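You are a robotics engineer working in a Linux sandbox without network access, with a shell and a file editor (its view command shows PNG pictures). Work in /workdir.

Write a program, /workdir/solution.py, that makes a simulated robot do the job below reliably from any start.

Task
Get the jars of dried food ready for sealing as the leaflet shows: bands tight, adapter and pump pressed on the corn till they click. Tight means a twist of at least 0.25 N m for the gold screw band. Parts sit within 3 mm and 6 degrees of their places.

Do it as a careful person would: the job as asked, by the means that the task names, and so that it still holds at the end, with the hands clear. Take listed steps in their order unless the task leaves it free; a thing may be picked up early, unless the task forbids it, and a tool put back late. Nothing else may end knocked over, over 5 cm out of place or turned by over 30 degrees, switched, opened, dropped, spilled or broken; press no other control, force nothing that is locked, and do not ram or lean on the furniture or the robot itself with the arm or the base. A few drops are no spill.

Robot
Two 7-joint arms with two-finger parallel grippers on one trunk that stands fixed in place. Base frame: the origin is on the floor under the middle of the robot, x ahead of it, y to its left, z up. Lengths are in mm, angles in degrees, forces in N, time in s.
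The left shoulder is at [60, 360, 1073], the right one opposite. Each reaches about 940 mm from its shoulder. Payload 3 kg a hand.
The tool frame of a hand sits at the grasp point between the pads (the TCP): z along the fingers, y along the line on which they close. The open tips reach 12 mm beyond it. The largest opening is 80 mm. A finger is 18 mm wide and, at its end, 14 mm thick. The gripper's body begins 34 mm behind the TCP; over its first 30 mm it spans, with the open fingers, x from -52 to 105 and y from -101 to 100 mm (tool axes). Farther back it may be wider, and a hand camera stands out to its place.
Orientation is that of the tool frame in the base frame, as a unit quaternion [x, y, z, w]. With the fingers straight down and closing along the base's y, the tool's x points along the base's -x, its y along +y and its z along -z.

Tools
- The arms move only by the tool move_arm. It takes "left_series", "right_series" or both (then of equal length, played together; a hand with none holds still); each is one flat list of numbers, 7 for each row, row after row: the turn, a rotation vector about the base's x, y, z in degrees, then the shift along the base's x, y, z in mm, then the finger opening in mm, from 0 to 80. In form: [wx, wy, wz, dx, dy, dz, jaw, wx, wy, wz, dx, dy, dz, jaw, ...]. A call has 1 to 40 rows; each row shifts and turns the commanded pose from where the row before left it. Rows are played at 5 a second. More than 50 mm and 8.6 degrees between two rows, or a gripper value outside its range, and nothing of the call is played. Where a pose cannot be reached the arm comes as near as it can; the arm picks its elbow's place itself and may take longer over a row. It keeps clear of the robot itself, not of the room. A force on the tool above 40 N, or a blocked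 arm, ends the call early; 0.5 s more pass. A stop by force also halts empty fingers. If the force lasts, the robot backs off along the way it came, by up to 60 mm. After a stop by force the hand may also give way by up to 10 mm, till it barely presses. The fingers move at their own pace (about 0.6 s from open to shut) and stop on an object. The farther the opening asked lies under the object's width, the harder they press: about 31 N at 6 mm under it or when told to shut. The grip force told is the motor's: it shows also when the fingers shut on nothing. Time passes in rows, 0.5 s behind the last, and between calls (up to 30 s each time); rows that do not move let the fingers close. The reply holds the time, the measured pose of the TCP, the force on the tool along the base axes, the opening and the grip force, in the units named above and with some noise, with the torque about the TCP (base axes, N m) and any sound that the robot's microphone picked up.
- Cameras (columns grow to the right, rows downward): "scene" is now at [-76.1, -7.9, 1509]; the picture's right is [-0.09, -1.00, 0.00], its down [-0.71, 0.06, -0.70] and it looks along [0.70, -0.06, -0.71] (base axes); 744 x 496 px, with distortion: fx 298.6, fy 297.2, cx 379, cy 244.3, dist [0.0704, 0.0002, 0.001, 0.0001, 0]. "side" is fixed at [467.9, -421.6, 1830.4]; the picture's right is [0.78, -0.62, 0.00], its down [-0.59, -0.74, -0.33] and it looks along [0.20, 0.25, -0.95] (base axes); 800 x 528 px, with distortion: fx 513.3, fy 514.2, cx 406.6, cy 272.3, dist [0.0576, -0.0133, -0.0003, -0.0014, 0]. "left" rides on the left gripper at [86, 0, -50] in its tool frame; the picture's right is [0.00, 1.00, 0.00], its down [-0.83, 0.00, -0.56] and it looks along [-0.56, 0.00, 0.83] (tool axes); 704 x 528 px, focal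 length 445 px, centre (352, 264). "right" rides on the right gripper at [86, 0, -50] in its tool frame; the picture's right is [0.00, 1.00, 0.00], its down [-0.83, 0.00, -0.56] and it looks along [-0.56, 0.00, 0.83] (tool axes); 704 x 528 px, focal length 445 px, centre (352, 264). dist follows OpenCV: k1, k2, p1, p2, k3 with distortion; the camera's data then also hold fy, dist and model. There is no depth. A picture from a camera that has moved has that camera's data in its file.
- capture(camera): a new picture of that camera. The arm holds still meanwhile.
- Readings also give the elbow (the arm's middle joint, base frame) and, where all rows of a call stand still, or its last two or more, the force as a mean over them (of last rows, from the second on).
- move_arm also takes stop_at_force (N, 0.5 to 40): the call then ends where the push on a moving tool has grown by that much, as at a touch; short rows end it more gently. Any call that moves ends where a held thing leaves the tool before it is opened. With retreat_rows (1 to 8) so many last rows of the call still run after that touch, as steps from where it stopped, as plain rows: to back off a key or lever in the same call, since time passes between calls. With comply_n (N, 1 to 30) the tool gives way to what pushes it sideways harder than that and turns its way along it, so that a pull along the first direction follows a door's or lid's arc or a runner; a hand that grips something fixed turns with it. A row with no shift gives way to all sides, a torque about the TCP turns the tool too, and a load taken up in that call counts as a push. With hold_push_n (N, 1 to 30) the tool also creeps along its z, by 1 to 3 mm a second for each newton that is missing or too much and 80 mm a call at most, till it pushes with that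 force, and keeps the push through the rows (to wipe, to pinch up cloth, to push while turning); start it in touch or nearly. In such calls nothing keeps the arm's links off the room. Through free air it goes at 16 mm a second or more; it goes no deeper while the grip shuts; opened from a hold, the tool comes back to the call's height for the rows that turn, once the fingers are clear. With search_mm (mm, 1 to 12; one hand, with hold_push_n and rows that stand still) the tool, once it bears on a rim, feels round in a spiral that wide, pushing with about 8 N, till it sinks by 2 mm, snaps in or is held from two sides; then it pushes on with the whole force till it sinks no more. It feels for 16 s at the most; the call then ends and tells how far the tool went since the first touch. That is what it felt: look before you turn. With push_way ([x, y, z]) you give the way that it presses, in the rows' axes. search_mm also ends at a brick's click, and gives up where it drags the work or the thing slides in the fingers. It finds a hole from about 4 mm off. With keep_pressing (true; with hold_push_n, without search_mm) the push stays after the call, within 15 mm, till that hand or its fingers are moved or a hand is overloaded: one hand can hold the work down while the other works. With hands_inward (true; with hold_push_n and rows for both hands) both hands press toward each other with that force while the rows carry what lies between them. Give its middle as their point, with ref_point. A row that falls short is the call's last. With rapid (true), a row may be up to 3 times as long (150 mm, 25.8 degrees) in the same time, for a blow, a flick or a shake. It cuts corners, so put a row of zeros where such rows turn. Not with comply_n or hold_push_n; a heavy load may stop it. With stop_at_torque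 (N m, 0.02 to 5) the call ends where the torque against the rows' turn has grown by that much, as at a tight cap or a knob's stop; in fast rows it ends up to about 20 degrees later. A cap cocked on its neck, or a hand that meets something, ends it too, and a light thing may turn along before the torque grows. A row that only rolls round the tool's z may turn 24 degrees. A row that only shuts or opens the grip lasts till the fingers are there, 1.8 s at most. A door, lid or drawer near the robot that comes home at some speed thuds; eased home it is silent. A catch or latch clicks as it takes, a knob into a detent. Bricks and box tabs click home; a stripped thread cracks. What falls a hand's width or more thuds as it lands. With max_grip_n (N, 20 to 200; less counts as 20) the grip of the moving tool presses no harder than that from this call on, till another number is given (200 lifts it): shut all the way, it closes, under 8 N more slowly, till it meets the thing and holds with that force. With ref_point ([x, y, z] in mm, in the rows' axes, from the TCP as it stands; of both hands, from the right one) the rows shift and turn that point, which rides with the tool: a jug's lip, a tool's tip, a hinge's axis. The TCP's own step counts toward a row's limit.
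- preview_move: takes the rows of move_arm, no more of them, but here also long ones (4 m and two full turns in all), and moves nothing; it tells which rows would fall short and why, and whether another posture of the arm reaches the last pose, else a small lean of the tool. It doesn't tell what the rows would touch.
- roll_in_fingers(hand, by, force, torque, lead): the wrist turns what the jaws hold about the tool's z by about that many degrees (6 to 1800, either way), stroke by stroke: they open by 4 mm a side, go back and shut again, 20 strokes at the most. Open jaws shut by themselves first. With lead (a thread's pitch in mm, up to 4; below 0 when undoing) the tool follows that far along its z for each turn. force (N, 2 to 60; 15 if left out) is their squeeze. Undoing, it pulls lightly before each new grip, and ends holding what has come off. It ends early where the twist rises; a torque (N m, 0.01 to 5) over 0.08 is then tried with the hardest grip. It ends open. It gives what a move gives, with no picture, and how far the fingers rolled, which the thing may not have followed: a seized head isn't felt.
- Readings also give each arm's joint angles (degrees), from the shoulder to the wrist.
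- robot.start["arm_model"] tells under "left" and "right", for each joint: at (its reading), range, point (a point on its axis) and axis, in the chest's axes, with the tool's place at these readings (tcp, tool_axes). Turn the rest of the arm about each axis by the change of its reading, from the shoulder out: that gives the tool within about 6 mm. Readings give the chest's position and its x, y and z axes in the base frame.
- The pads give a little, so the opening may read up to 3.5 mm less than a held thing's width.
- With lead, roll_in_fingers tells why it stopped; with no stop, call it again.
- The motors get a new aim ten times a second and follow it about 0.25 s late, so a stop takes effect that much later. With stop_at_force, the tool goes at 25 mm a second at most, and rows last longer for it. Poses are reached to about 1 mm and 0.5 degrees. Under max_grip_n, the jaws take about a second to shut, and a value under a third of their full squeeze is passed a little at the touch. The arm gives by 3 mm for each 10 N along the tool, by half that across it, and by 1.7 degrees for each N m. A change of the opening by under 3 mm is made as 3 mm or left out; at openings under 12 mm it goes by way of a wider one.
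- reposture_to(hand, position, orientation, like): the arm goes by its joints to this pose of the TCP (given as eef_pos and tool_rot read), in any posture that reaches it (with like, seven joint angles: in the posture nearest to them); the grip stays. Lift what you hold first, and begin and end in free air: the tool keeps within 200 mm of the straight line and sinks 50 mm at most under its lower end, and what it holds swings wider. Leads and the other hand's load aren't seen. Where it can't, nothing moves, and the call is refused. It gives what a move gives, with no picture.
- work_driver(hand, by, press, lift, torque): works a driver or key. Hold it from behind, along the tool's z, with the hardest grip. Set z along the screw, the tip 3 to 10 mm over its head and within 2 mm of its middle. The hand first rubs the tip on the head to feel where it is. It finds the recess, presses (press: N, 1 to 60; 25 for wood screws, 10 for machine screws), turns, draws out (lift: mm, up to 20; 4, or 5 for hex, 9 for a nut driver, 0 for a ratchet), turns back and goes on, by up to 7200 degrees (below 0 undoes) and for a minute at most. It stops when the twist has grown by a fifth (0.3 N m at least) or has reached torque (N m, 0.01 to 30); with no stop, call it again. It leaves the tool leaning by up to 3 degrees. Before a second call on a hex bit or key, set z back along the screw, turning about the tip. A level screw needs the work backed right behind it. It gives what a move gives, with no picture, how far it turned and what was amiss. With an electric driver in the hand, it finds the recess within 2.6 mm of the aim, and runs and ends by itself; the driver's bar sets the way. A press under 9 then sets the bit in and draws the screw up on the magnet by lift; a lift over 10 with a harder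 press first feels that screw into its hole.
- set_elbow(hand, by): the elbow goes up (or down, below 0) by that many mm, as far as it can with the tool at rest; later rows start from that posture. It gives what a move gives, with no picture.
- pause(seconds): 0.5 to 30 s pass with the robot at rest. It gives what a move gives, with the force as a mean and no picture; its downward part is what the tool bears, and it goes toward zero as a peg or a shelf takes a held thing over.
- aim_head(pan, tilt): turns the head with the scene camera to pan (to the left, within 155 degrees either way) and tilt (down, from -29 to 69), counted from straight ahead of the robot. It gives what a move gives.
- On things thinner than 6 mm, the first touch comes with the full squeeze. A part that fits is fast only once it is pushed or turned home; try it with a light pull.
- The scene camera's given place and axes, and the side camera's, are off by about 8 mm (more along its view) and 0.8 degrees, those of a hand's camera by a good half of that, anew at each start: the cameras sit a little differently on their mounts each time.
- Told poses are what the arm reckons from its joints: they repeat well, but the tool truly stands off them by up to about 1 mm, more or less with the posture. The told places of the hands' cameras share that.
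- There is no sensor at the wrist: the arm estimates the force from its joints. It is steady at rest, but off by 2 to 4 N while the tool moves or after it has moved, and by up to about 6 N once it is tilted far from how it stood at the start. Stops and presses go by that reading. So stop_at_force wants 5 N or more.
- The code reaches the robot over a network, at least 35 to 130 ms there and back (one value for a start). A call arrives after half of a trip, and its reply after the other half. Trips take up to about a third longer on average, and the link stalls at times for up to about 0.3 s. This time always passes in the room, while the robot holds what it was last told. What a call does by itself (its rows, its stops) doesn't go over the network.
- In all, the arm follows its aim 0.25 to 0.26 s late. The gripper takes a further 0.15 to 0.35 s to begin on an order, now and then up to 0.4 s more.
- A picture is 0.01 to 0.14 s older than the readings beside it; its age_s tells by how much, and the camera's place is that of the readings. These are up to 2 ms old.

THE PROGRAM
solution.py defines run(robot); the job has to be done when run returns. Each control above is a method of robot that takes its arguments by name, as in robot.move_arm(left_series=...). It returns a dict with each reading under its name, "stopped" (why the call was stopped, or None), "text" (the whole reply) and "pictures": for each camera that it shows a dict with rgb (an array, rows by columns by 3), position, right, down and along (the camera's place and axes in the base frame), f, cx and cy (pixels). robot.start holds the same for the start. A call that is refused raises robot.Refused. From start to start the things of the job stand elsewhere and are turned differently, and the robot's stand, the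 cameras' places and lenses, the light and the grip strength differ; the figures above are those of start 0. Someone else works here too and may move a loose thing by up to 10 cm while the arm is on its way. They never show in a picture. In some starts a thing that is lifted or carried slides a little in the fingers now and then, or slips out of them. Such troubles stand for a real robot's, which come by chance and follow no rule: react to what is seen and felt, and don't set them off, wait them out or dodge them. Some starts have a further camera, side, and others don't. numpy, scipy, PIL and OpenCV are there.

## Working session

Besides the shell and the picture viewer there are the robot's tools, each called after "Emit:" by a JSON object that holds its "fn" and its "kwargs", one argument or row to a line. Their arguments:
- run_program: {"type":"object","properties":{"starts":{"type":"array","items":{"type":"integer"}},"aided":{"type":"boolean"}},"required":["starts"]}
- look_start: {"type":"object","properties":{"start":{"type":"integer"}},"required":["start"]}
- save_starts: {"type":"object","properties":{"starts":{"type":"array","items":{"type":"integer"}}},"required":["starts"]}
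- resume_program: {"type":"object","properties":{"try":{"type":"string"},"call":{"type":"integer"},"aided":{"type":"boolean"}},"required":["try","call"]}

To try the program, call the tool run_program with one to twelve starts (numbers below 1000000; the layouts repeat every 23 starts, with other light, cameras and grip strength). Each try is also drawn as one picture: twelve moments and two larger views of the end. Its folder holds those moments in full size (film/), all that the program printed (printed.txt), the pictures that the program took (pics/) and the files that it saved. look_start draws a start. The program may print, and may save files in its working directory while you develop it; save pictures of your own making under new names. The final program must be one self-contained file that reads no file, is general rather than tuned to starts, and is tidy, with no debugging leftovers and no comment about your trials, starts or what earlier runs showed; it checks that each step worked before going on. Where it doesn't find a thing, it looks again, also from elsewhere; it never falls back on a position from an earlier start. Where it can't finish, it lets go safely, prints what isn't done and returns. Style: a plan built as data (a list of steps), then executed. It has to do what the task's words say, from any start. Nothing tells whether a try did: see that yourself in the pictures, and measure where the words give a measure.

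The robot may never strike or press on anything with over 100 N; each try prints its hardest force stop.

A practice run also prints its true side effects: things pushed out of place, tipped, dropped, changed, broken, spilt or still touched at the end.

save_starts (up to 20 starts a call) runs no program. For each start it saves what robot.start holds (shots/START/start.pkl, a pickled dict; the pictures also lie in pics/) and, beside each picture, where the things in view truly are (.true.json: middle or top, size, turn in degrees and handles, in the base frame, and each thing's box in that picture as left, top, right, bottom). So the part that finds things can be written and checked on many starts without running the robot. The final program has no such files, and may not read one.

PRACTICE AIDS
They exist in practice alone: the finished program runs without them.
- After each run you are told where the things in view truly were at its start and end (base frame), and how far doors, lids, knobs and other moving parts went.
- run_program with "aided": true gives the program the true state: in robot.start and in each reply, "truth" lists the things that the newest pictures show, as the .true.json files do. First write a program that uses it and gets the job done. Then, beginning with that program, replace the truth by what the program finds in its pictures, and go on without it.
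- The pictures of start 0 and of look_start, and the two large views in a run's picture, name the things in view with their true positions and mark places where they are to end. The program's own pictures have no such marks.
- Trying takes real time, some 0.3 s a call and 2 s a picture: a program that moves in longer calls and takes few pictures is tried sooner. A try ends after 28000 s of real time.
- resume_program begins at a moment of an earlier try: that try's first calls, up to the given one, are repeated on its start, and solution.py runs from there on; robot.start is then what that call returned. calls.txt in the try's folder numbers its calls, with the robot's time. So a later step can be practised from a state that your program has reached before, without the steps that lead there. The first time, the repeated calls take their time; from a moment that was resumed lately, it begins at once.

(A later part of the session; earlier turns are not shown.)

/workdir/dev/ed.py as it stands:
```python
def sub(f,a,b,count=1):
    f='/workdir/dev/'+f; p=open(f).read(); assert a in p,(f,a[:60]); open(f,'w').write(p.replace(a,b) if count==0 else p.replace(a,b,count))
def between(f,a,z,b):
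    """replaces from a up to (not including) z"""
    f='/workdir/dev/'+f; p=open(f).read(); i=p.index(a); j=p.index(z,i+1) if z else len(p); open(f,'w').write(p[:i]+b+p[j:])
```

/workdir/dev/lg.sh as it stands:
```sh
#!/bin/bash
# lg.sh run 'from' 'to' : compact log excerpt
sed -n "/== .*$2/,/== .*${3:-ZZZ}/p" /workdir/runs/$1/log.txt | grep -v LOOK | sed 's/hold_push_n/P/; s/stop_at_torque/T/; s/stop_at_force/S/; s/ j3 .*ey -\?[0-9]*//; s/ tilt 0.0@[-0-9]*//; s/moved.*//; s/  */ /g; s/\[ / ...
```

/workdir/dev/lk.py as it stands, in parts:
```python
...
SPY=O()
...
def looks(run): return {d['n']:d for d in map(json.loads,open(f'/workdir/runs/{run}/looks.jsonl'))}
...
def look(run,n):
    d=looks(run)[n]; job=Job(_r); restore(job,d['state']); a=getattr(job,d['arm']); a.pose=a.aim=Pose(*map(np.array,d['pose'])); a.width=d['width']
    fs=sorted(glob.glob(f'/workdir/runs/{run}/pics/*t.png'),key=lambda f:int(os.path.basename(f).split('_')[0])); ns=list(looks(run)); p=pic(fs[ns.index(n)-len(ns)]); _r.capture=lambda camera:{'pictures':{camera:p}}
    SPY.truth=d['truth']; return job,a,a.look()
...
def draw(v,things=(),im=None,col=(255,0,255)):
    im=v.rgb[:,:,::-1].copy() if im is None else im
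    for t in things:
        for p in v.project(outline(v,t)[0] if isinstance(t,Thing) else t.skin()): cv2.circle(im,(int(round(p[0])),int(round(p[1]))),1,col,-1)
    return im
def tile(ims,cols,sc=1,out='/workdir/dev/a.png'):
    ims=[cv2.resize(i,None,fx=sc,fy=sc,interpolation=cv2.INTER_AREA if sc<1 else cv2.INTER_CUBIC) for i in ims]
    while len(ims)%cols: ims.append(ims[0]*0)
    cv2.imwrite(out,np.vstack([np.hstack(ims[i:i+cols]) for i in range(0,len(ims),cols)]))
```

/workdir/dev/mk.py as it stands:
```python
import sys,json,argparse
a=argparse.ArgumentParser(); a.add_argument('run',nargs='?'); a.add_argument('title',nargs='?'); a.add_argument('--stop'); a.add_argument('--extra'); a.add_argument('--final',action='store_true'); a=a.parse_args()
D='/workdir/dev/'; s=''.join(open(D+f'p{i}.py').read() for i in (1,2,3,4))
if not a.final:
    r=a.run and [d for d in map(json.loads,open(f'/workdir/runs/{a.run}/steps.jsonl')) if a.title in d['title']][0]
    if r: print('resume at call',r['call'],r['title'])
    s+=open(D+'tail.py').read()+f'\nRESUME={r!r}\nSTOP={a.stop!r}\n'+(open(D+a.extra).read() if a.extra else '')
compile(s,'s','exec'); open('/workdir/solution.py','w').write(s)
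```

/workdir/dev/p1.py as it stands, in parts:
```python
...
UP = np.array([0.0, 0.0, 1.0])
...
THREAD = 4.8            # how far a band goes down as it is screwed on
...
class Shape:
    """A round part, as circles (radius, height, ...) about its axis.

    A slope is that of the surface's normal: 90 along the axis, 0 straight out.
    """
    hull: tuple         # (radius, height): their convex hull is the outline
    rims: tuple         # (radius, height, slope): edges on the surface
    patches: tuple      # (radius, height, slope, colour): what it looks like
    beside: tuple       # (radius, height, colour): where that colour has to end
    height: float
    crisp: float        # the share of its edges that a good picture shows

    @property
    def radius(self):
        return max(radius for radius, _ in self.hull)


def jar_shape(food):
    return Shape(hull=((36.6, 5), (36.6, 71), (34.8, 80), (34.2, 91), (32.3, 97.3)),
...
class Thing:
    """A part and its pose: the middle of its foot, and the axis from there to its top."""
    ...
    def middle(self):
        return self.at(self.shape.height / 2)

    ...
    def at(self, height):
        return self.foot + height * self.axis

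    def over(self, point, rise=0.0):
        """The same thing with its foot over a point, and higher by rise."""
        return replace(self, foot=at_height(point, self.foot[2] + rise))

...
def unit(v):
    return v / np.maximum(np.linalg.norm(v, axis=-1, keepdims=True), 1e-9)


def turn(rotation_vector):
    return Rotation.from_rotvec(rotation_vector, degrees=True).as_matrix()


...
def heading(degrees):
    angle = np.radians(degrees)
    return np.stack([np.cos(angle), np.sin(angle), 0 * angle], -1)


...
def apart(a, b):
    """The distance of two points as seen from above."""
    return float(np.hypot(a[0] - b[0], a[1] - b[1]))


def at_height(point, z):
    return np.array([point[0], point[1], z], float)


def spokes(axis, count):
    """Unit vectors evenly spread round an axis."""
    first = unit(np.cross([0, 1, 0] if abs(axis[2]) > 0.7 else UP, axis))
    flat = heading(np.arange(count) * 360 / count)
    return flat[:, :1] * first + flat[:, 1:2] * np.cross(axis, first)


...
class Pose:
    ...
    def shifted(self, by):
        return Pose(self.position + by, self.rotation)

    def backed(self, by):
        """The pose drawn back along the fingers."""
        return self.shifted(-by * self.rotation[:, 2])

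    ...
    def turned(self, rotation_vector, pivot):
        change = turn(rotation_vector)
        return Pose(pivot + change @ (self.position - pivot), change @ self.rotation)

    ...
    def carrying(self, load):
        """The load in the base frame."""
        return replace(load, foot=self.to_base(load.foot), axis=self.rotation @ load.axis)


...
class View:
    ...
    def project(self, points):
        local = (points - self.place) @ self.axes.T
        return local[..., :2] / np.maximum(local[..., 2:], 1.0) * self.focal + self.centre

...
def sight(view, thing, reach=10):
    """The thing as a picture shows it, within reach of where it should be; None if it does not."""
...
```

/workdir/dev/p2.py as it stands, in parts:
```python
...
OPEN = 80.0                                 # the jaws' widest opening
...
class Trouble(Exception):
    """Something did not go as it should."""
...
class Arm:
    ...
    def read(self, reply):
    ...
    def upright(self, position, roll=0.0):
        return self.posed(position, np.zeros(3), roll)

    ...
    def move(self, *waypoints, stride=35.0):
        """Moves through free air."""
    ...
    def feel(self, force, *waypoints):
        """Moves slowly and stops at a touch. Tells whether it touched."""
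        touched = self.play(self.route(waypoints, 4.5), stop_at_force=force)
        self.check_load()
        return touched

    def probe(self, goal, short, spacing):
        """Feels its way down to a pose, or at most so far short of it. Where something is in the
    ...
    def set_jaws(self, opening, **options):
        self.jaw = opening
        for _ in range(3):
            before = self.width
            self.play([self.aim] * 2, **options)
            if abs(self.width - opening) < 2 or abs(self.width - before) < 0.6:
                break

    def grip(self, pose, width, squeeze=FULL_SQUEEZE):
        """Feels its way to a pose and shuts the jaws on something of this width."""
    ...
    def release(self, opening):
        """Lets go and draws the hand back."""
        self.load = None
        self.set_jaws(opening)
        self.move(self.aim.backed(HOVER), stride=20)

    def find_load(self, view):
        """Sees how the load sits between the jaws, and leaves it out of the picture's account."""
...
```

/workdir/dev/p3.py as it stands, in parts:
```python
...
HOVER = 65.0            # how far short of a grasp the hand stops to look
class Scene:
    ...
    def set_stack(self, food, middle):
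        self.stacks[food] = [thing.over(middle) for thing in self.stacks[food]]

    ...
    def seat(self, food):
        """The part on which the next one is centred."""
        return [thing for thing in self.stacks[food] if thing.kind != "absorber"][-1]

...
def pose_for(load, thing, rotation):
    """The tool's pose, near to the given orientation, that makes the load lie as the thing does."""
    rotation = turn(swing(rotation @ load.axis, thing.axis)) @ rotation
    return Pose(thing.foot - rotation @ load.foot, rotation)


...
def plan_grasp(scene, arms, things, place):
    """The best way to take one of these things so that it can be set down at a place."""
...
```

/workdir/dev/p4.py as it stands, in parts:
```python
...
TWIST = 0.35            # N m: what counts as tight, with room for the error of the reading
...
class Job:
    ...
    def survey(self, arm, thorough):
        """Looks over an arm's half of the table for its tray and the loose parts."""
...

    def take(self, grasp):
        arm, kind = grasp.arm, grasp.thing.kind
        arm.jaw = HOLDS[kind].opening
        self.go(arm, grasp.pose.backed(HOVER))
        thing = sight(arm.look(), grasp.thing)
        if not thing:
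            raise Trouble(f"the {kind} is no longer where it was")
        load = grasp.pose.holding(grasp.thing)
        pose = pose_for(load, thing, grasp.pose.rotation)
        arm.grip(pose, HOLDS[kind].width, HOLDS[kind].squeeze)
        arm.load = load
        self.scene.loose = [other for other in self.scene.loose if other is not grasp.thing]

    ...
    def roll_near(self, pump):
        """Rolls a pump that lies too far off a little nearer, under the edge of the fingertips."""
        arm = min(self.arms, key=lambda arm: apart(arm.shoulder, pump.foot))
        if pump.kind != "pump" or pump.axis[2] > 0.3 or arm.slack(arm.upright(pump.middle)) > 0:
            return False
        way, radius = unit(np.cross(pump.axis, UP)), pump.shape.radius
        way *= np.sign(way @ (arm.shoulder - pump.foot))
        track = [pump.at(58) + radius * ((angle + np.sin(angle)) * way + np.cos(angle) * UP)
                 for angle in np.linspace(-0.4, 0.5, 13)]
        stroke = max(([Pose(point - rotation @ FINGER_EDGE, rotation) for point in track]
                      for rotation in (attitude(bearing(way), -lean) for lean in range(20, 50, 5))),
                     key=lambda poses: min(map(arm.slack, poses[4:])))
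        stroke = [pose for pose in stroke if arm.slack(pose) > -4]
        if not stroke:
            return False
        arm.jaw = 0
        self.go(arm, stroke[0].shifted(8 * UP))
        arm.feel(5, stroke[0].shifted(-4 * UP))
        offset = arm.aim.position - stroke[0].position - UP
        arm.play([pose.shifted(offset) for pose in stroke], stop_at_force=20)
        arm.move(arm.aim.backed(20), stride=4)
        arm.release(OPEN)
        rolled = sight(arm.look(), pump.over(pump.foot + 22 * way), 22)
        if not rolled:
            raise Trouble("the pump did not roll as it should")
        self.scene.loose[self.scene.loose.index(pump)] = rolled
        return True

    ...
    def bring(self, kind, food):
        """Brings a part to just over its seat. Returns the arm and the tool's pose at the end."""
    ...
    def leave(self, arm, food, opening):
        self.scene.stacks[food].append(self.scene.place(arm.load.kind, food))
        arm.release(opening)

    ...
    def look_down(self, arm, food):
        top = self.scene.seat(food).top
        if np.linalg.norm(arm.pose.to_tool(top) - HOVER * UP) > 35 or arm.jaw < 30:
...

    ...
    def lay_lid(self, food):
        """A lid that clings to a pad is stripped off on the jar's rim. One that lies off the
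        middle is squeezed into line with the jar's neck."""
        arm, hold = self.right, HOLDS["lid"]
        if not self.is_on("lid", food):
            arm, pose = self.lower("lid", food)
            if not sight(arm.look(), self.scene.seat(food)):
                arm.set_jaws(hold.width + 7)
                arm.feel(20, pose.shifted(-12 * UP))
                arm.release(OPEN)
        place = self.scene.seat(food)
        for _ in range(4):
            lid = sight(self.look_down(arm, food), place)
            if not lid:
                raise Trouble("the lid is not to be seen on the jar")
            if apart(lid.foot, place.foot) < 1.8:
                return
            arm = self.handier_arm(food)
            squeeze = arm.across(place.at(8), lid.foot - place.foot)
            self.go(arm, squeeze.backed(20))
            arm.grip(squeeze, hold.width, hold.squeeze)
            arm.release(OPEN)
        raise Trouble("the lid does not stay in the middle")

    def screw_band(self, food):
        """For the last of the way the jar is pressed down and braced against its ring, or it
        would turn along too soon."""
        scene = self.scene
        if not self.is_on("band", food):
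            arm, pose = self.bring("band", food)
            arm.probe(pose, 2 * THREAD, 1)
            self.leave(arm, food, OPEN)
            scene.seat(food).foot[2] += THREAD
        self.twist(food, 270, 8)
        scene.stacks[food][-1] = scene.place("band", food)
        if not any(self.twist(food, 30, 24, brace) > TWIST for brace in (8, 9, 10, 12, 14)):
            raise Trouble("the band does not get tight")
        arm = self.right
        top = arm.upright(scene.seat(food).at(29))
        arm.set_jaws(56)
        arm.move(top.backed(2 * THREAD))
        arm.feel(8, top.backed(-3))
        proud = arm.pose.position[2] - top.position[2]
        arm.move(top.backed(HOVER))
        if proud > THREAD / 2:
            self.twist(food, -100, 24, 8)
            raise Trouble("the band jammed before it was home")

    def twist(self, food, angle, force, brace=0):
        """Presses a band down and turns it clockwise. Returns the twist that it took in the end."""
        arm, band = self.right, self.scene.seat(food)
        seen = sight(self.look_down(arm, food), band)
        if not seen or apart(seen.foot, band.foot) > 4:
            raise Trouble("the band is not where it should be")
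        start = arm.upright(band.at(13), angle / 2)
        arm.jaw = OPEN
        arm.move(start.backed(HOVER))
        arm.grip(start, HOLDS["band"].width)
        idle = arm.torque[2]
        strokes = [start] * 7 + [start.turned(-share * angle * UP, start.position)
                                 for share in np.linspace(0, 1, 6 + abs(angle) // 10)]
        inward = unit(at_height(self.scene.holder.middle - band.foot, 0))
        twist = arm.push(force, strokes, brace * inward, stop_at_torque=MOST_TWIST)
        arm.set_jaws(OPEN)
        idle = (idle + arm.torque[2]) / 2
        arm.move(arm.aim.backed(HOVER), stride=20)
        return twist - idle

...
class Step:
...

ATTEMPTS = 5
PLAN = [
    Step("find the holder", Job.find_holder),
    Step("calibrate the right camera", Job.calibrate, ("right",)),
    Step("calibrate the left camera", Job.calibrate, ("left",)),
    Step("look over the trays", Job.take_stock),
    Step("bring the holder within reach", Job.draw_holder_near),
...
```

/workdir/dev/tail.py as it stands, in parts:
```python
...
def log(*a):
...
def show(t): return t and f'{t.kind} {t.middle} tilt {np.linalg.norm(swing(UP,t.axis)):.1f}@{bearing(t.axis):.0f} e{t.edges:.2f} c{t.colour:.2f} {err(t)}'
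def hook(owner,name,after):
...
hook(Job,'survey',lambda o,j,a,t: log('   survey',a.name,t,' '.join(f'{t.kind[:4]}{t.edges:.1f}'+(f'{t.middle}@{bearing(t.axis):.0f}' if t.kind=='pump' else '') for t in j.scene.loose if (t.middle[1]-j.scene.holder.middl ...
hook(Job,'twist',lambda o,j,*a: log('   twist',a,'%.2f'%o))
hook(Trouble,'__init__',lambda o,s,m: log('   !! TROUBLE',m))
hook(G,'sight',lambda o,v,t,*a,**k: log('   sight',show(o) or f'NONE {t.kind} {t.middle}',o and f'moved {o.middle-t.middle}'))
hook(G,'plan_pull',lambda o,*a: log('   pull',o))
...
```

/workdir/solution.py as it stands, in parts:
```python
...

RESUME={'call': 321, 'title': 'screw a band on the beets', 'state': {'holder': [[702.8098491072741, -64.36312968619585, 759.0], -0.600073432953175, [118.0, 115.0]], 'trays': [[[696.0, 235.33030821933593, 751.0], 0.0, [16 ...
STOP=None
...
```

```bash
cd /workdir/dev; cat > x7.py <<'E'

ATTEMPTS=2
def note(food):
    T=SPY.r.capture(camera='right').get('truth') or []
    j=[t for t in T if t['name'].endswith('dried '+food)][0]
    o={t['name'].split()[-1][:3]:t for t in T if t is not j and apart(t['centre'],j['centre'])<20}
    return complex(*np.subtract(o['abs']['centre'],j['centre'])[:2])*np.exp(-1j*np.radians(j['yaw'])),o.get('ban')
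def experiment(job):
    food='beets'; arm,pose=job.bring('band',food); last=note(food)[0]; R={0:[],8:[]}
    for k in range(30):
        d=(0,8)[k%2]; aim=pose.shifted(0.5*heading(100*k)).turned(0.8*heading(77*k),pose.position)
        try: n=SPY.n; arm.probe(aim.shifted(d*UP),9.6 if d==0 else 3,0.8); n=(SPY.n-n+1)//2
        except Trouble: R[d].append('fail'); arm.move(pose.shifted(21*UP)); last=note(food)[0]; continue
        a=note(food)[0]; arm.set_jaws(OPEN); b,band=note(food)
        arm.move(pose.shifted(4.5*UP)); arm.set_jaws(0); c=note(food)[0]
        back=arm.aim.turned(24*UP,job.scene.seat(food).foot); arm.move(back.shifted(UP)); arm.feel(12,back.shifted(17*UP)); e=note(food)[0]
        R[d].append('n%d:%.0f%.0f%.0f%.0f'%(n,abs(a-last),abs(b-a),abs(c-b),abs(e-c))+('z%d'%band['centre'][2] if band and band['centre'][2]!=856 else '')); last=e
        arm.move(pose.shifted(21*UP))
    for d in R: print(d,*R[d])
PLAN[5:]=[s for s in PLAN[5:17] if 'beets' in s.title]+[Step('screw a band on the beets',experiment)]
E
python mk.py --extra x7.py
```

```text
(no output)
```

Emit:
{"fn": "run_program", "kwargs": {
  "starts": [2,4],
  "aided": true
}}

```text
start 2: the program ran to its end; ended at 806 s after 648 calls; force stops 0; side effects: sealing band1 is still touched; picture: runs/040_start2/film.png
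truly, at the start (base frame, mm): jar holder middle [730.0, -65.0, 758.0], turned -90.0 degrees; jar of dried corn middle [591.0, 135.0, 793.0], turned -90.0 degrees; oxygen absorber middle [578.0, 361.0, 752.0], turned 66.0 degrees; gold jar lid middle [566.0, -280.0, 758.0], turned -86.0 degrees; jar of dried peas middle [591.0, 235.0, 793.0], turned -90.0 degrees; oxygen absorber middle [664.0, 313.0, 752.0], turned 104.0 degrees; gold jar lid middle [573.0, -380.0, 758.0], turned -86.0 degrees; jar of dried carrots middle [706.0, 123.0, 793.0], turned 17.0 degrees; oxygen absorber middle [769.0, 353.0, 752.0], turned 14.0 degrees; gold jar lid middle [670.0, -273.0, 758.0], turned -86.0 degrees; jar of dried beets middle [695.0, 235.0, 793.0], turned -90.0 degrees; oxygen absorber middle [837.0, 313.0, 752.0], turned 28.0 degrees; gold jar lid middle [677.0, -373.0, 758.0], turned -86.0 degrees; gold screw band middle [580.0, -480.0, 753.0], turned -86.0 degrees; gold screw band middle [684.0, -472.0, 753.0], turned -86.0 degrees; gold screw band middle [799.0, -463.0, 753.0], turned 1.0 degrees
truly, at the end (base frame, mm): jar holder middle [702.0, -63.0, 758.0], turned -90.0 degrees; jar of dried corn middle [591.0, 135.0, 793.0], turned -90.0 degrees; oxygen absorber middle [578.0, 361.0, 752.0], turned 66.0 degrees; gold jar lid middle [566.0, -280.0, 758.0], turned -86.0 degrees; jar of dried peas middle [591.0, 235.0, 793.0], turned -90.0 degrees; oxygen absorber middle [769.0, -112.0, 835.0], turned 67.0 degrees; gold jar lid middle [573.0, -380.0, 758.0], turned -86.0 degrees; jar of dried carrots middle [706.0, 123.0, 793.0], turned 17.0 degrees; oxygen absorber middle [769.0, 353.0, 752.0], turned 14.0 degrees; gold jar lid middle [670.0, -273.0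, 758.0], turned -86.0 degrees; jar of dried beets middle [763.0, -122.0, 808.0], turned 20.0 degrees; oxygen absorber middle [837.0, 313.0, 752.0], turned 28.0 degrees; gold jar lid middle [762.0, -122.0, 857.0], turned -161.0 degrees; gold screw band middle [580.0, -480.0, 753.0], turned -86.0 degrees; gold screw band middle [762.0, -122.0, 873.0], turned -97.0 degrees; gold screw band middle [799.0, -463.0, 753.0], turned 1.0 degrees
0 n1:1102 n1:0012 n1:1001 n1:1014 n5:1112 n1:1103 n9:8112 n2:1000 n1:1011 fail n3:1111 n1:1110 n6:0001 n1:1001 n4:0011
8 n1:0011 n1:0001 n1:0101 n2:1111 n1:0000 fail n1:0113 n2:0000 n20:1013 n6:1112 n1:0102 n3:0011 n1:0012 n1:0101 n1:0013
The jars are ready for sealing.

start 4: the program ran to its end; ended at 790 s after 659 calls; force stops 0; side effects: sealing band1 is still touched; picture: runs/040_start4/film.png
truly, at the start (base frame, mm): jar holder middle [698.0, -13.0, 758.0], turned 176.0 degrees; jar of dried corn middle [570.0, 188.0, 793.0], turned -93.0 degrees; oxygen absorber middle [580.0, 390.0, 752.0], turned -90.0 degrees; gold jar lid middle [588.0, -217.0, 758.0], turned -93.0 degrees; jar of dried peas middle [591.0, 285.0, 793.0], turned -90.0 degrees; oxygen absorber middle [650.0, 390.0, 752.0], turned -90.0 degrees; gold jar lid middle [582.0, -317.0, 758.0], turned -93.0 degrees; jar of dried carrots middle [695.0, 185.0, 793.0], turned -90.0 degrees; oxygen absorber middle [778.0, 304.0, 752.0], turned -131.0 degrees; gold jar lid middle [692.0, -223.0, 758.0], turned -93.0 degrees; jar of dried beets middle [695.0, 285.0, 793.0], turned -90.0 degrees; oxygen absorber middle [837.0, 382.0, 752.0], turned 126.0 degrees; gold jar lid middle [686.0, -323.0, 758.0], turned -93.0 degrees; gold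 screw band middle [576.0, -417.0, 753.0], turned -93.0 degrees; gold screw band middle [680.0, -423.0, 753.0], turned -93.0 degrees; gold screw band middle [791.0, -422.0, 753.0], turned 42.0 degrees
truly, at the end (base frame, mm): jar holder middle [678.0, -16.0, 758.0], turned 176.0 degrees; jar of dried corn middle [570.0, 188.0, 793.0], turned -93.0 degrees; oxygen absorber middle [580.0, 390.0, 752.0], turned -90.0 degrees; gold jar lid middle [588.0, -217.0, 758.0], turned -93.0 degrees; jar of dried peas middle [591.0, 285.0, 793.0], turned -90.0 degrees; oxygen absorber middle [650.0, 390.0, 752.0], turned -90.0 degrees; gold jar lid middle [582.0, -317.0, 758.0], turned -93.0 degrees; jar of dried carrots middle [695.0, 185.0, 793.0], turned -90.0 degrees; oxygen absorber middle [613.0, -62.0, 835.0], turned 16.0 degrees; gold jar lid middle [692.0, -223.0, 758.0], turned -93.0 degrees; jar of dried beets middle [616.0, -72.0, 808.0], turned 17.0 degrees; oxygen absorber middle [837.0, 382.0, 752.0], turned 126.0 degrees; gold jar lid middle [616.0, -71.0, 857.0], turned 129.0 degrees; gold screw band middle [576.0, -417.0, 753.0], turned -93.0 degrees; gold screw band middle [615.0, -72.0, 874.0], turned -57.0 degrees; gold screw band middle [791.0, -422.0, 753.0], turned 42.0 degrees
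0 n4:1001 n3:1100 n19:1011 n9:1111 n1:1000 n1:0111 n1:0000 n1:1002 n1:1102 n1:4111 n9:4000 n1:1101 n1:1107 n1:0001z861 n4:0000z862
8 n3:1001 n12:1101 fail n2:1001 n1:0001 n1:0000 n4:0004 n9:0111 n7:0100 n1:0003 n1:0011 n1:0012 n2:0100z861 n2:0002z861 n1:0010z861
The jars are ready for sealing.
```

```bash
cd /workdir/dev; ./lg.sh 037_start11 'band on the peas' | sed 's/ as was asked.*//; s/Tz [-0-9.]* //' | sed -n '9,19p';  ./lg.sh 037_start20 'adapter' 'pump' | sed 's/ as was asked.*//; s/Tz [-0-9.]* //' | sed -n '2,9p'; ./lg.sh 037_start20 'adapter' 'pump' | grep -B1 'slipped\|load' | grep move;  cat > t2.py <<'E'
exec(open('lk.py').read())
import re
ims=[]
def crop(im,v,p,r=150):
    c=v.project(p).astype(int); im=cv2.copyMakeBorder(im,r,r,r,r,0); return im[c[1]:c[1]+2*r,c[0]:c[0]+2*r]
for l in open('/workdir/runs/037_start11/log.txt'):
    if 'LOOK' in l: n=int(l.split()[0][1:])
    if 'NONE' in l and len(ims)<3:
        job,a,v=look('037_start11',n); k=l.split()[2]; p=np.array(re.search(r'\[([^\]]*)',l).group(1).split(),float); print(n,k,p,[(t['centre'],t['tilt']) for t in SPY.truth if k in t['name'] and apart(t['centre'],p)<20]); ims.append(crop(draw(v),v,p))
tile(ims,3,1.3)
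E
python t2.py
```

```text
 load [-0.5 -0.1 5.2] pitch -1.8 band [638.2 -1.6 926.3] tilt 1.8@50 e0.65 c0.43 err [1.2 1.4 -1.7]
 sight lid [625.3 -17.1 857.2] e0.76 c1.00 err [0.3 -0.1 0.2] 
 #330 654s r move4 [624.2 -17.7 879.6] F [0 -3 0] w 71.4 
 #331 656s r move5 S=6 [624.6 -17.5 869.9] F [2 -2 -1] w 71.4 row 4 (right): TOUCH
 #332 656s r move2 [624.9 -17.4 871.9] F [1 -2 -1] w 71.4 
 #333 658s r move4 S=6 [624.9 -17.3 862.5] F [0 -2 -1] w 71.4 row 4 (right): TOUCH
 #334 659s r move2 [624. -17.2 862.5] F [0 -2 -2] w 80.1 
 #335 660s r move4 [622.5 -18.7 928.4] F [2 -3 0] w 80.1 
 sight NONE band [625.3 -17.1 856.3] None
 !! TROUBLE the band is not where it should be
 #337 664s r move15 [692.8 -77.5 1052.1] F [-1 -3 0] w 80.1 
 grasp 8 ('right', ([748.3, -339.6, 769.9]), 'lean 0 roll 3')
 #512 947s r move10 [748.5 -339.8 857.6] F [-1 -1 0] w 52.0 
 sight adapter [748.9 -339.4 769.9] e0.82 c1.00 
 #514 950s r move15 S=8 [749. -339.1 793.3] F [1 1 1] w 52.0 
 #515 952s r move2 max_grip_n=200 [749. -339. 793.2] F [0 1 1] w 33.0 
 #516 953s r move2 max_grip_n=200 [749. -339. 793.2] F [1 1 1] w 33.0 
 #517 955s r move11 [749.2 -338.9 885.8] F [-1 -1 -1] w 0.0 row 3 (right): the held thing left the tool; t
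 !! TROUBLE the adapter slipped out of the fingers
 #517 955s r move11 [749.2 -338.9 885.8] F [-1 -1 -1] Tz -0.09 w 0.0 row 3 (right): the held thing left the tool; t
 #544 1020s r move11 [748.7 -340. 902.2] F [0 0 -1] Tz 0.14 w 0.0 row 4 (right): the held thing left the tool; t
 #571 1084s r move11 [749.3 -338.7 918.7] F [0 0 -1] Tz -0.01 w 0.0 row 4 (right): the held thing left the tool; t
 #599 1153s r move11 [742.3 -148.4 972.9] F [1 -1 -2] Tz 0.09 w 32.6 
222 lid [ 636.9 -132.2  857.2] [([634.0, -129.0, 858.0], 2)]
336 band [625.3 -17.1 856.3] [([629.0, -13.0, 862.0], 25)]
338 band [625.  -21.  856.3] [([629.0, -13.0, 862.0], 25)]
```

View /workdir/dev/a.png

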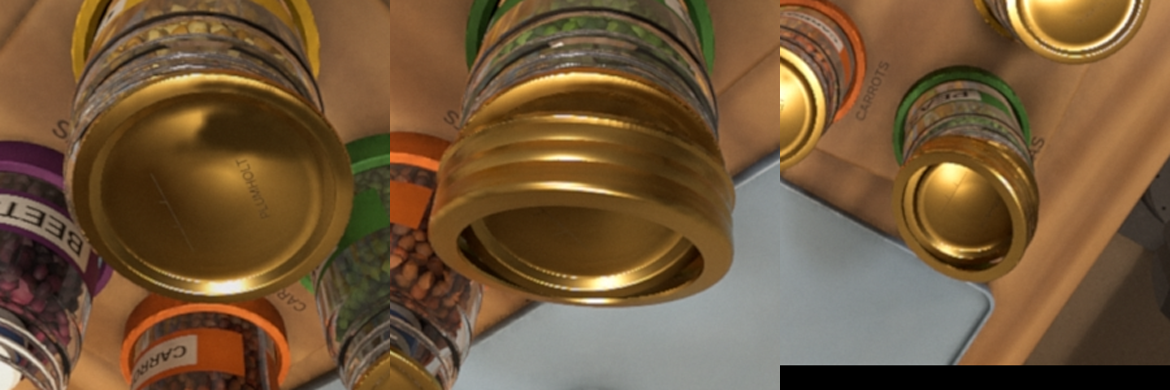

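```bash
cd /workdir/dev; cat > e7.py <<'E'
from ed import *
between('p4.py','    def screw_band(','    def twist(','''    def set_band(self, food):
        """A band is let go as soon as it is over the lid, so that it drops on the thread without
        jolting the jar. One that has tipped in the fingers has caught on the lid."""
        arm, pose = self.bring("band", food)
        place = self.scene.place("band", food)
        for _ in range(4):
            arm.probe(pose.shifted(10 * UP), 2, 0.8)
            arm.find_load(arm.look())
            band = arm.pose.carrying(arm.load)
            if band.tilt < 3:
                self.leave(arm, food, OPEN)
                return
            place = place.over(place.foot - 0.8 * unit(at_height(band.axis, 0)))
            pose = pose_for(arm.load, place, pose.rotation)
            arm.move(arm.aim.shifted(15 * UP), pose.shifted(20 * UP), stride=10)
        raise Trouble("the band catches on the lid")

    def find_band(self, food):
        """The band on a jar, whether it is home, on the thread, on the lid or cocked."""
        view, place = self.look_down(self.right, food), self.scene.place("band", food)
        poses = [(THREAD * step, UP) for step in range(4)]
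        poses += [(11, turn(tilt * way) @ UP) for tilt, way in product((12, 24), spokes(UP, 8))]
        bands = [sight(view, Thing("band", place.middle + rise * UP - 8.5 * axis, axis), 7)
                 for rise, axis in poses]
        if not any(bands):
            raise Trouble("the band is not to be seen on the jar")
        return max(filter(None, bands), key=lambda band: band.edges - 0.1 * (band.tilt > 0))

    def run_band_down(self, food):
        """Gets a band on its thread, and turns it lightly till it is home."""
        scene, turned = self.scene, False
        for _ in range(6):
            if scene.seat(food).kind != "band":
                self.set_band(food)
            band, place = self.find_band(food), scene.place("band", food)
            rise = band.middle[2] - place.middle[2]
            if band.tilt > 6 or rise > 2.5 * THREAD:
                self.take(plan_grasp(scene, [self.right], [band], place))
                scene.stacks[food].pop()
            elif rise > THREAD / 2 or not turned:
                self.twist(place.over(band.middle, rise), 270, 8)
                turned = True
            else:
                scene.set_stack(food, band.middle)
                return
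        raise Trouble("the band does not take the thread")

    def screw_band(self, food):
        """For the last of the way the jar is pressed down and braced against its ring, or it
        would turn along too soon."""
        self.run_band_down(food)
        arm, band = self.right, self.scene.seat(food)
        if not any(self.twist(band, 30, 24, brace) > TWIST for brace in (8, 9, 10, 12, 14)):
            raise Trouble("the band does not get tight")
        top = arm.upright(band.at(29))
        arm.set_jaws(56)
        arm.move(top.backed(2 * THREAD))
        arm.feel(8, top.backed(-3))
        proud = arm.pose.position[2] - top.position[2]
        arm.move(top.backed(HOVER))
        if proud > THREAD / 2:
            self.twist(band, -100, 24, 8)
            raise Trouble("the band jammed before it was home")

''')
between('p4.py','    def twist(','        start = arm.upright(band.at(13)','''    def twist(self, band, angle, force, brace=0):
        """Presses a band down and turns it clockwise. Returns the twist that it took in the end."""
        arm = self.right
''')
sub('p4.py','''    def take(self, grasp):
''','''    def take(self, grasp):
        if not grasp.arm:
            raise Trouble("there is no way to take the part")
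''')
sub('p1.py','''    @property
    def score(self):''','''    @property
    def tilt(self):
        return float(np.degrees(np.arccos(min(self.axis[2], 1))))

    @property
    def score(self):''')
between('p4.py','        rolled = sight(','        return True','        self.survey(arm, False)\n')
sub('p4.py','''            arm.grip(squeeze, hold.width, hold.squeeze)
            arm.release(OPEN)
''','''            arm.grip(squeeze, hold.width, hold.squeeze)
            arm.release(OPEN)
            middles.append(lid.foot)
''')
sub('p4.py','''        place = self.scene.seat(food)
        for _ in range(4):''','''        place = self.scene.seat(food)
        middles = [place.foot]
        for _ in range(4):''')
sub('p4.py','if apart(lid.foot, place.foot) < 1.8:','if any(apart(lid.foot, middle) < 1.5 for middle in middles):')
sub('p4.py','''middle is squeezed into line with the jar's neck."""''','''middle is squeezed into line with the jar's neck, till that no longer moves it."""''')
sub('tail.py',"log('   twist',a,","log('   twist',('b',*a[1:]),")
sub('tail.py',"hook(G,'sight',lambda o,v,t,*a,**k: log(","hook(Job,'find_band',lambda o,*a: log('   band',show(o)))\nhook(G,'sight',lambda o,v,t,*a,**k: a==(7,) or log(")
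E
python e7.py; cat > t7.py <<'E'
exec(open('lk.py').read())
R={}
for run in ('037_start11','037_start20','037_start4','037_start9','033_start3','033_start10'):
    for n,d in looks(run).items():
        if d['arm']!='right' or d['state']['arms']['right']['load']: continue
        for f,s in d['state']['stacks'].items():
            if s[-1][0]=='band' and apart(s[-1][1],d['pose'][0])<30 and d['pose'][0][2]<960:
                job,a,v=look(run,n); job.look_down=lambda *x:v; t=time.time()
                try: b=job.find_band(f)
                except Trouble: b=None
                q=min((q for q in SPY.truth if 'band' in q['name']),key=lambda q:apart(q['centre'],s[-1][1]))
                R.setdefault((q['centre'][2],q['tilt']),[]).append(b and '%.0f/%.0f'%(b.middle[2],b.tilt))
for k,v in R.items(): print(k,Counter(v))
print(time.time()-t)
E
python t7.py
```

```text
(862.0, 25) Counter({'861/25': 1, '861/26': 1})
(856.0, 0) Counter({'856/0': 12, '854/2': 1, '855/2': 1, '855/0': 1})
(852.0, 0) Counter({'851/0': 12, '852/0': 8})
0.5364334583282471
```

```bash
cd /workdir/dev; cat > e8.py <<'E'
from ed import *
sub('p4.py','''        if not any(bands):
            raise Trouble("the band is not to be seen on the jar")
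        return max(filter(None, bands), key=lambda band: band.edges - 0.1 * (band.tilt > 0))
''','''        return max(filter(None, bands), default=None,
                   key=lambda band: band.edges - 0.1 * (band.tilt > 1))
''')
sub('p4.py','''        scene, turned = self.scene, False
''','''        scene, turned = self.scene, False
        if scene.seat(food).kind == "band" and not self.find_band(food):
            scene.stacks[food].pop()
''')
sub('p4.py','''            rise = band.middle[2] - place.middle[2]
''','''            if not band:
                raise Trouble("the band is not to be seen on the jar")
            rise = band.middle[2] - place.middle[2]
''')
sub('p4.py','middle) < 1.5 for','middle) < 1.8 for')
sub('p4.py','ATTEMPTS = 5','ATTEMPTS = 8')
E
python e8.py; python mk.py
```

```text
(no output)
```

Emit:
{"fn": "run_program", "kwargs": {
  "starts": [11,12,13,14,15,16],
  "aided": true
}}

```text
start 11: the program ran to its end; ended at 806 s after 399 calls; force stops 0; side effects: none; picture: runs/041_start11/film.png
truly, at the start (base frame, mm): jar holder middle [685.0, -70.0, 758.0], turned -84.0 degrees; jar of dried corn middle [591.0, 135.0, 793.0], turned -90.0 degrees; oxygen absorber middle [559.0, 356.0, 752.0], turned 108.0 degrees; gold jar lid middle [602.0, -279.0, 758.0], turned -89.0 degrees; jar of dried peas middle [591.0, 235.0, 793.0], turned -90.0 degrees; oxygen absorber middle [620.0, 361.0, 752.0], turned 87.0 degrees; gold jar lid middle [604.0, -379.0, 758.0], turned -89.0 degrees; jar of dried carrots middle [695.0, 135.0, 793.0], turned -90.0 degrees; oxygen absorber middle [762.0, 343.0, 752.0], turned -163.0 degrees; gold jar lid middle [706.0, -276.0, 758.0], turned -89.0 degrees; jar of dried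 beets middle [695.0, 235.0, 793.0], turned -90.0 degrees; oxygen absorber middle [812.0, 273.0, 752.0], turned -8.0 degrees; gold jar lid middle [708.0, -376.0, 758.0], turned -89.0 degrees; gold screw band middle [607.0, -479.0, 753.0], turned -89.0 degrees; gold screw band middle [711.0, -476.0, 753.0], turned -89.0 degrees; gold screw band middle [815.0, -473.0, 753.0], turned -89.0 degrees
truly, at the end (base frame, mm): jar holder middle [685.0, -70.0, 758.0], turned -84.0 degrees; jar of dried corn middle [636.0, -132.0, 808.0], turned -140.0 degrees; oxygen absorber middle [740.0, -6.0, 835.0], turned 98.0 degrees; gold jar lid middle [750.0, -120.0, 857.0], turned -111.0 degrees; jar of dried peas middle [626.0, -17.0, 808.0], turned -145.0 degrees; oxygen absorber middle [636.0, -132.0, 835.0], turned 39.0 degrees; gold jar lid middle [740.0, -7.0, 857.0], turned -97.0 degrees; jar of dried carrots middle [740.0, -7.0, 808.0], turned 158.0 degrees; oxygen absorber middle [749.0, -121.0, 835.0], turned 144.0 degrees; gold jar lid middle [637.0, -133.0, 857.0], turned -104.0 degrees; jar of dried beets middle [750.0, -120.0, 808.0], turned 94.0 degrees; oxygen absorber middle [625.0, -17.0, 835.0], turned -102.0 degrees; gold jar lid middle [626.0, -17.0, 857.0], turned -113.0 degrees; gold screw band middle [750.0, -120.0, 852.0], turned 74.0 degrees; gold screw band middle [626.0, -17.0, 852.0], turned -41.0 degrees; gold screw band middle [740.0, -7.0, 852.0], turned 58.0 degrees
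lay an absorber on the corn: the jaws shut to 0 mm instead of 34 mm
The jars are ready for sealing.

start 12: the program ran to its end; ended at 1231 s after 608 calls; force stops 0; side effects: none; picture: runs/041_start12/film.png
truly, at the start (base frame, mm): jar holder middle [757.0, -74.0, 758.0], turned -177.0 degrees; jar of dried corn middle [592.0, 140.0, 793.0], turned -91.0 degrees; oxygen absorber middle [568.0, 320.0, 752.0], turned -123.0 degrees; gold jar lid middle [593.0, -268.0, 758.0], turned -91.0 degrees; jar of dried peas middle [594.0, 240.0, 793.0], turned -91.0 degrees; oxygen absorber middle [654.0, 344.0, 752.0], turned -91.0 degrees; gold jar lid middle [590.0, -368.0, 758.0], turned -91.0 degrees; jar of dried carrots middle [696.0, 138.0, 793.0], turned -91.0 degrees; oxygen absorber middle [716.0, 359.0, 752.0], turned -13.0 degrees; gold jar lid middle [697.0, -271.0, 758.0], turned -91.0 degrees; jar of dried beets middle [698.0, 238.0, 793.0], turned -91.0 degrees; oxygen absorber middle [784.0, 254.0, 752.0], turned -96.0 degrees; gold jar lid middle [694.0, -371.0, 758.0], turned -91.0 degrees; gold screw band middle [588.0, -468.0, 753.0], turned -91.0 degrees; gold screw band middle [692.0, -471.0, 753.0], turned -91.0 degrees; gold screw band middle [808.0, -396.0, 753.0], turned -20.0 degrees
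truly, at the end (base frame, mm): jar holder middle [705.0, -62.0, 758.0], turned -178.0 degrees; jar of dried corn middle [645.0, -9.0, 808.0], turned -111.0 degrees; oxygen absorber middle [645.0, -10.0, 835.0], turned -73.0 degrees; gold jar lid middle [649.0, -124.0, 857.0], turned -115.0 degrees; jar of dried peas middle [761.0, -7.0, 808.0], turned 155.0 degrees; oxygen absorber middle [763.0, -121.0, 835.0], turned 144.0 degrees; gold jar lid middle [645.0, -9.0, 857.0], turned -71.0 degrees; jar of dried carrots middle [763.0, -121.0, 808.0], turned -78.0 degrees; oxygen absorber middle [648.0, -124.0, 835.0], turned -77.0 degrees; gold jar lid middle [763.0, -121.0, 857.0], turned 168.0 degrees; jar of dried beets middle [648.0, -124.0, 808.0], turned 176.0 degrees; oxygen absorber middle [761.0, -7.0, 835.0], turned -109.0 degrees; gold jar lid middle [762.0, -7.0, 857.0], turned -24.0 degrees; gold screw band middle [648.0, -124.0, 852.0], turned -35.0 degrees; gold screw band middle [761.0, -7.0, 852.0], turned 48.0 degrees; gold screw band middle [763.0, -121.0, 852.0], turned 24.0 degrees
press the pump into the adapter: the adapter is not where it should be
press the pump into the adapter: the adapter is not where it should be
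press the pump into the adapter: the adapter is not where it should be
press the pump into the adapter: the adapter is not where it should be
press the pump into the adapter: the adapter is not where it should be
press the pump into the adapter: the adapter is not where it should be
press the pump into the adapter: the adapter is not where it should be
press the pump into the adapter: the adapter is not where it should be
Not done: press the pump into the adapter

start 13: the program ran to its end; ended at 878 s after 445 calls; force stops 0; side effects: none; picture: runs/041_start13/film.png
truly, at the start (base frame, mm): jar holder middle [817.0, -123.0, 758.0], turned -90.0 degrees; jar of dried corn middle [641.0, 85.0, 793.0], turned -90.0 degrees; oxygen absorber middle [605.0, 307.0, 752.0], turned -130.0 degrees; gold jar lid middle [636.0, -309.0, 758.0], turned -92.0 degrees; jar of dried peas middle [641.0, 185.0, 793.0], turned -90.0 degrees; oxygen absorber middle [703.0, 263.0, 752.0], turned -11.0 degrees; gold jar lid middle [632.0, -409.0, 758.0], turned -92.0 degrees; jar of dried carrots middle [745.0, 85.0, 793.0], turned -90.0 degrees; oxygen absorber middle [771.0, 263.0, 752.0], turned 20.0 degrees; gold jar lid middle [740.0, -313.0, 758.0], turned -92.0 degrees; jar of dried beets middle [745.0, 185.0, 793.0], turned -90.0 degrees; oxygen absorber middle [858.0, 220.0, 752.0], turned -162.0 degrees; gold jar lid middle [736.0, -413.0, 758.0], turned -92.0 degrees; gold screw band middle [628.0, -509.0, 753.0], turned -92.0 degrees; gold screw band middle [727.0, -502.0, 753.0], turned 74.0 degrees; gold screw band middle [836.0, -517.0, 753.0], turned -92.0 degrees
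truly, at the end (base frame, mm): jar holder middle [686.0, -98.0, 758.0], turned -90.0 degrees; jar of dried corn middle [630.0, -156.0, 808.0], turned -170.0 degrees; gold jar lid middle [746.0, -154.0, 857.0], turned -120.0 degrees; jar of dried peas middle [632.0, -41.0, 808.0], turned -142.0 degrees; oxygen absorber middle [630.0, -158.0, 835.0], turned 13.0 degrees; gold jar lid middle [630.0, -156.0, 857.0], turned -77.0 degrees; jar of dried carrots middle [748.0, -41.0, 808.0], turned 171.0 degrees; oxygen absorber middle [632.0, -41.0, 835.0], turned -24.0 degrees; gold jar lid middle [748.0, -41.0, 857.0], turned -129.0 degrees; jar of dried beets middle [745.0, -155.0, 808.0], turned 86.0 degrees; oxygen absorber middle [748.0, -41.0, 835.0], turned -159.0 degrees; gold jar lid middle [632.0, -41.0, 857.0], turned -115.0 degrees; gold screw band middle [748.0, -41.0, 852.0], turned 54.0 degrees; gold screw band middle [632.0, -41.0, 852.0], turned 136.0 degrees; gold screw band middle [745.0, -155.0, 852.0], turned -31.0 degrees; teal jar adapter middle [630.0, -156.0, 866.0], turned 104.0 degrees
lay an absorber on the carrots: the absorber is no longer where it was
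The jars are ready for sealing.

start 14: the program ran to its end; ended at 765 s after 385 calls; force stops 0; side effects: none; picture: runs/041_start14/film.png
truly, at the start (base frame, mm): jar holder middle [740.0, -66.0, 758.0], turned -176.0 degrees; jar of dried corn middle [604.0, 143.0, 793.0], turned -91.0 degrees; oxygen absorber middle [588.0, 333.0, 752.0], turned -173.0 degrees; gold jar lid middle [595.0, -266.0, 758.0], turned -89.0 degrees; jar of dried peas middle [605.0, 243.0, 793.0], turned -91.0 degrees; oxygen absorber middle [665.0, 366.0, 752.0], turned -67.0 degrees; gold jar lid middle [596.0, -366.0, 758.0], turned -89.0 degrees; jar of dried carrots middle [708.0, 141.0, 793.0], turned -91.0 degrees; oxygen absorber middle [736.0, 346.0, 752.0], turned -91.0 degrees; gold jar lid middle [699.0, -265.0, 758.0], turned -89.0 degrees; jar of dried beets middle [709.0, 241.0, 793.0], turned -91.0 degrees; oxygen absorber middle [815.0, 285.0, 752.0], turned -128.0 degrees; gold jar lid middle [700.0, -365.0, 758.0], turned -89.0 degrees; gold screw band middle [597.0, -466.0, 753.0], turned -89.0 degrees; gold screw band middle [701.0, -465.0, 753.0], turned -89.0 degrees; gold screw band middle [826.0, -411.0, 753.0], turned 58.0 degrees
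truly, at the end (base frame, mm): jar holder middle [707.0, -61.0, 758.0], turned -177.0 degrees; jar of dried corn middle [646.0, -11.0, 808.0], turned -110.0 degrees; oxygen absorber middle [647.0, -12.0, 835.0], turned 159.0 degrees; gold jar lid middle [653.0, -126.0, 857.0], turned -109.0 degrees; jar of dried peas middle [762.0, -5.0, 808.0], turned 140.0 degrees; oxygen absorber middle [768.0, -119.0, 835.0], turned 139.0 degrees; gold jar lid middle [646.0, -12.0, 857.0], turned -67.0 degrees; jar of dried carrots middle [767.0, -118.0, 808.0], turned 98.0 degrees; oxygen absorber middle [761.0, -5.0, 835.0], turned -105.0 degrees; gold jar lid middle [767.0, -118.0, 857.0], turned -124.0 degrees; jar of dried beets middle [653.0, -126.0, 808.0], turned 168.0 degrees; oxygen absorber middle [653.0, -126.0, 835.0], turned -92.0 degrees; gold jar lid middle [762.0, -5.0, 857.0], turned -45.0 degrees; gold screw band middle [653.0, -126.0, 852.0], turned -26.0 degrees; gold screw band middle [767.0, -118.0, 852.0], turned -38.0 degrees; gold screw band middle [762.0, -5.0, 852.0], turned -124.0 degrees
The jars are ready for sealing.

start 15: the program ran to its end; ended at 955 s after 468 calls; force stops 0; side effects: none; picture: runs/041_start15/film.png
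truly, at the start (base frame, mm): jar holder middle [740.0, -67.0, 758.0], turned -94.0 degrees; jar of dried corn middle [591.0, 135.0, 793.0], turned -90.0 degrees; oxygen absorber middle [580.0, 340.0, 752.0], turned -90.0 degrees; gold jar lid middle [598.0, -262.0, 758.0], turned -92.0 degrees; jar of dried peas middle [569.0, 263.0, 793.0], turned -105.0 degrees; oxygen absorber middle [656.0, 366.0, 752.0], turned -149.0 degrees; gold jar lid middle [595.0, -362.0, 758.0], turned -92.0 degrees; jar of dried carrots middle [695.0, 135.0, 793.0], turned -90.0 degrees; oxygen absorber middle [756.0, 356.0, 752.0], turned -39.0 degrees; gold jar lid middle [702.0, -266.0, 758.0], turned -92.0 degrees; jar of dried beets middle [694.0, 274.0, 793.0], turned 170.0 degrees; oxygen absorber middle [821.0, 334.0, 752.0], turned -172.0 degrees; gold jar lid middle [699.0, -366.0, 758.0], turned -92.0 degrees; gold screw band middle [591.0, -462.0, 753.0], turned -92.0 degrees; gold screw band middle [695.0, -466.0, 753.0], turned -92.0 degrees; gold screw band middle [817.0, -395.0, 753.0], turned 66.0 degrees
truly, at the end (base frame, mm): jar holder middle [701.0, -68.0, 758.0], turned -94.0 degrees; jar of dried corn middle [641.0, -122.0, 808.0], turned -140.0 degrees; oxygen absorber middle [642.0, -122.0, 835.0], turned -89.0 degrees; gold jar lid middle [756.0, -129.0, 857.0], turned -131.0 degrees; jar of dried peas middle [652.0, -6.0, 808.0], turned -165.0 degrees; oxygen absorber middle [756.0, -129.0, 835.0], turned 64.0 degrees; gold jar lid middle [641.0, -122.0, 857.0], turned -82.0 degrees; jar of dried carrots middle [766.0, -17.0, 808.0], turned 157.0 degrees; oxygen absorber middle [652.0, -6.0, 835.0], turned -25.0 degrees; gold jar lid middle [766.0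, -17.0, 857.0], turned -108.0 degrees; jar of dried beets middle [756.0, -130.0, 808.0], turned -29.0 degrees; oxygen absorber middle [766.0, -16.0, 835.0], turned 116.0 degrees; gold jar lid middle [652.0, -7.0, 857.0], turned -126.0 degrees; gold screw band middle [766.0, -17.0, 852.0], turned 51.0 degrees; gold screw band middle [652.0, -6.0, 852.0], turned -54.0 degrees; gold screw band middle [756.0, -130.0, 852.0], turned 178.0 degrees
stand the peas in the holder: the peas slipped out of the fingers
screw a band on the peas: the band is no longer where it was
The jars are ready for sealing.

start 16: the program ran to its end; ended at 847 s after 415 calls; force stops 0; side effects: none; picture: runs/041_start16/film.png
truly, at the start (base frame, mm): jar holder middle [775.0, -177.0, 758.0], turned -95.0 degrees; jar of dried corn middle [654.0, 38.0, 793.0], turned -86.0 degrees; oxygen absorber middle [622.0, 210.0, 752.0], turned -28.0 degrees; gold jar lid middle [641.0, -375.0, 758.0], turned -90.0 degrees; jar of dried peas middle [647.0, 138.0, 793.0], turned -86.0 degrees; oxygen absorber middle [664.0, 271.0, 752.0], turned -173.0 degrees; gold jar lid middle [641.0, -475.0, 758.0], turned -90.0 degrees; jar of dried carrots middle [757.0, 45.0, 793.0], turned -86.0 degrees; oxygen absorber middle [768.0, 251.0, 752.0], turned -86.0 degrees; gold jar lid middle [745.0, -375.0, 758.0], turned -90.0 degrees; jar of dried beets middle [754.0, 174.0, 793.0], turned 180.0 degrees; oxygen absorber middle [864.0, 259.0, 752.0], turned 154.0 degrees; gold jar lid middle [745.0, -475.0, 758.0], turned -90.0 degrees; gold screw band middle [641.0, -575.0, 753.0], turned -90.0 degrees; gold screw band middle [745.0, -575.0, 753.0], turned -90.0 degrees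; gold screw band middle [835.0, -523.0, 753.0], turned -170.0 degrees
truly, at the end (base frame, mm): jar holder middle [642.0, -149.0, 758.0], turned -95.0 degrees; jar of dried corn middle [583.0, -202.0, 808.0], turned -76.0 degrees; oxygen absorber middle [583.0, -202.0, 835.0], turned -68.0 degrees; gold jar lid middle [697.0, -211.0, 857.0], turned -120.0 degrees; jar of dried peas middle [594.0, -88.0, 808.0], turned -80.0 degrees; oxygen absorber middle [707.0, -97.0, 835.0], turned -156.0 degrees; gold jar lid middle [583.0, -202.0, 857.0], turned -80.0 degrees; jar of dried carrots middle [707.0, -98.0, 808.0], turned 150.0 degrees; gold jar lid middle [707.0, -98.0, 857.0], turned 174.0 degrees; jar of dried beets middle [697.0, -211.0, 808.0], turned 10.0 degrees; oxygen absorber middle [697.0, -211.0, 835.0], turned 35.0 degrees; gold jar lid middle [593.0, -87.0, 857.0], turned -102.0 degrees; gold screw band middle [697.0, -211.0, 852.0], turned -35.0 degrees; gold screw band middle [594.0, -88.0, 852.0], turned 32.0 degrees; gold screw band middle [707.0, -98.0, 852.0], turned -101.0 degrees; teal jar adapter middle [583.0, -202.0, 866.0], turned 67.0 degrees
The jars are ready for sealing.
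```

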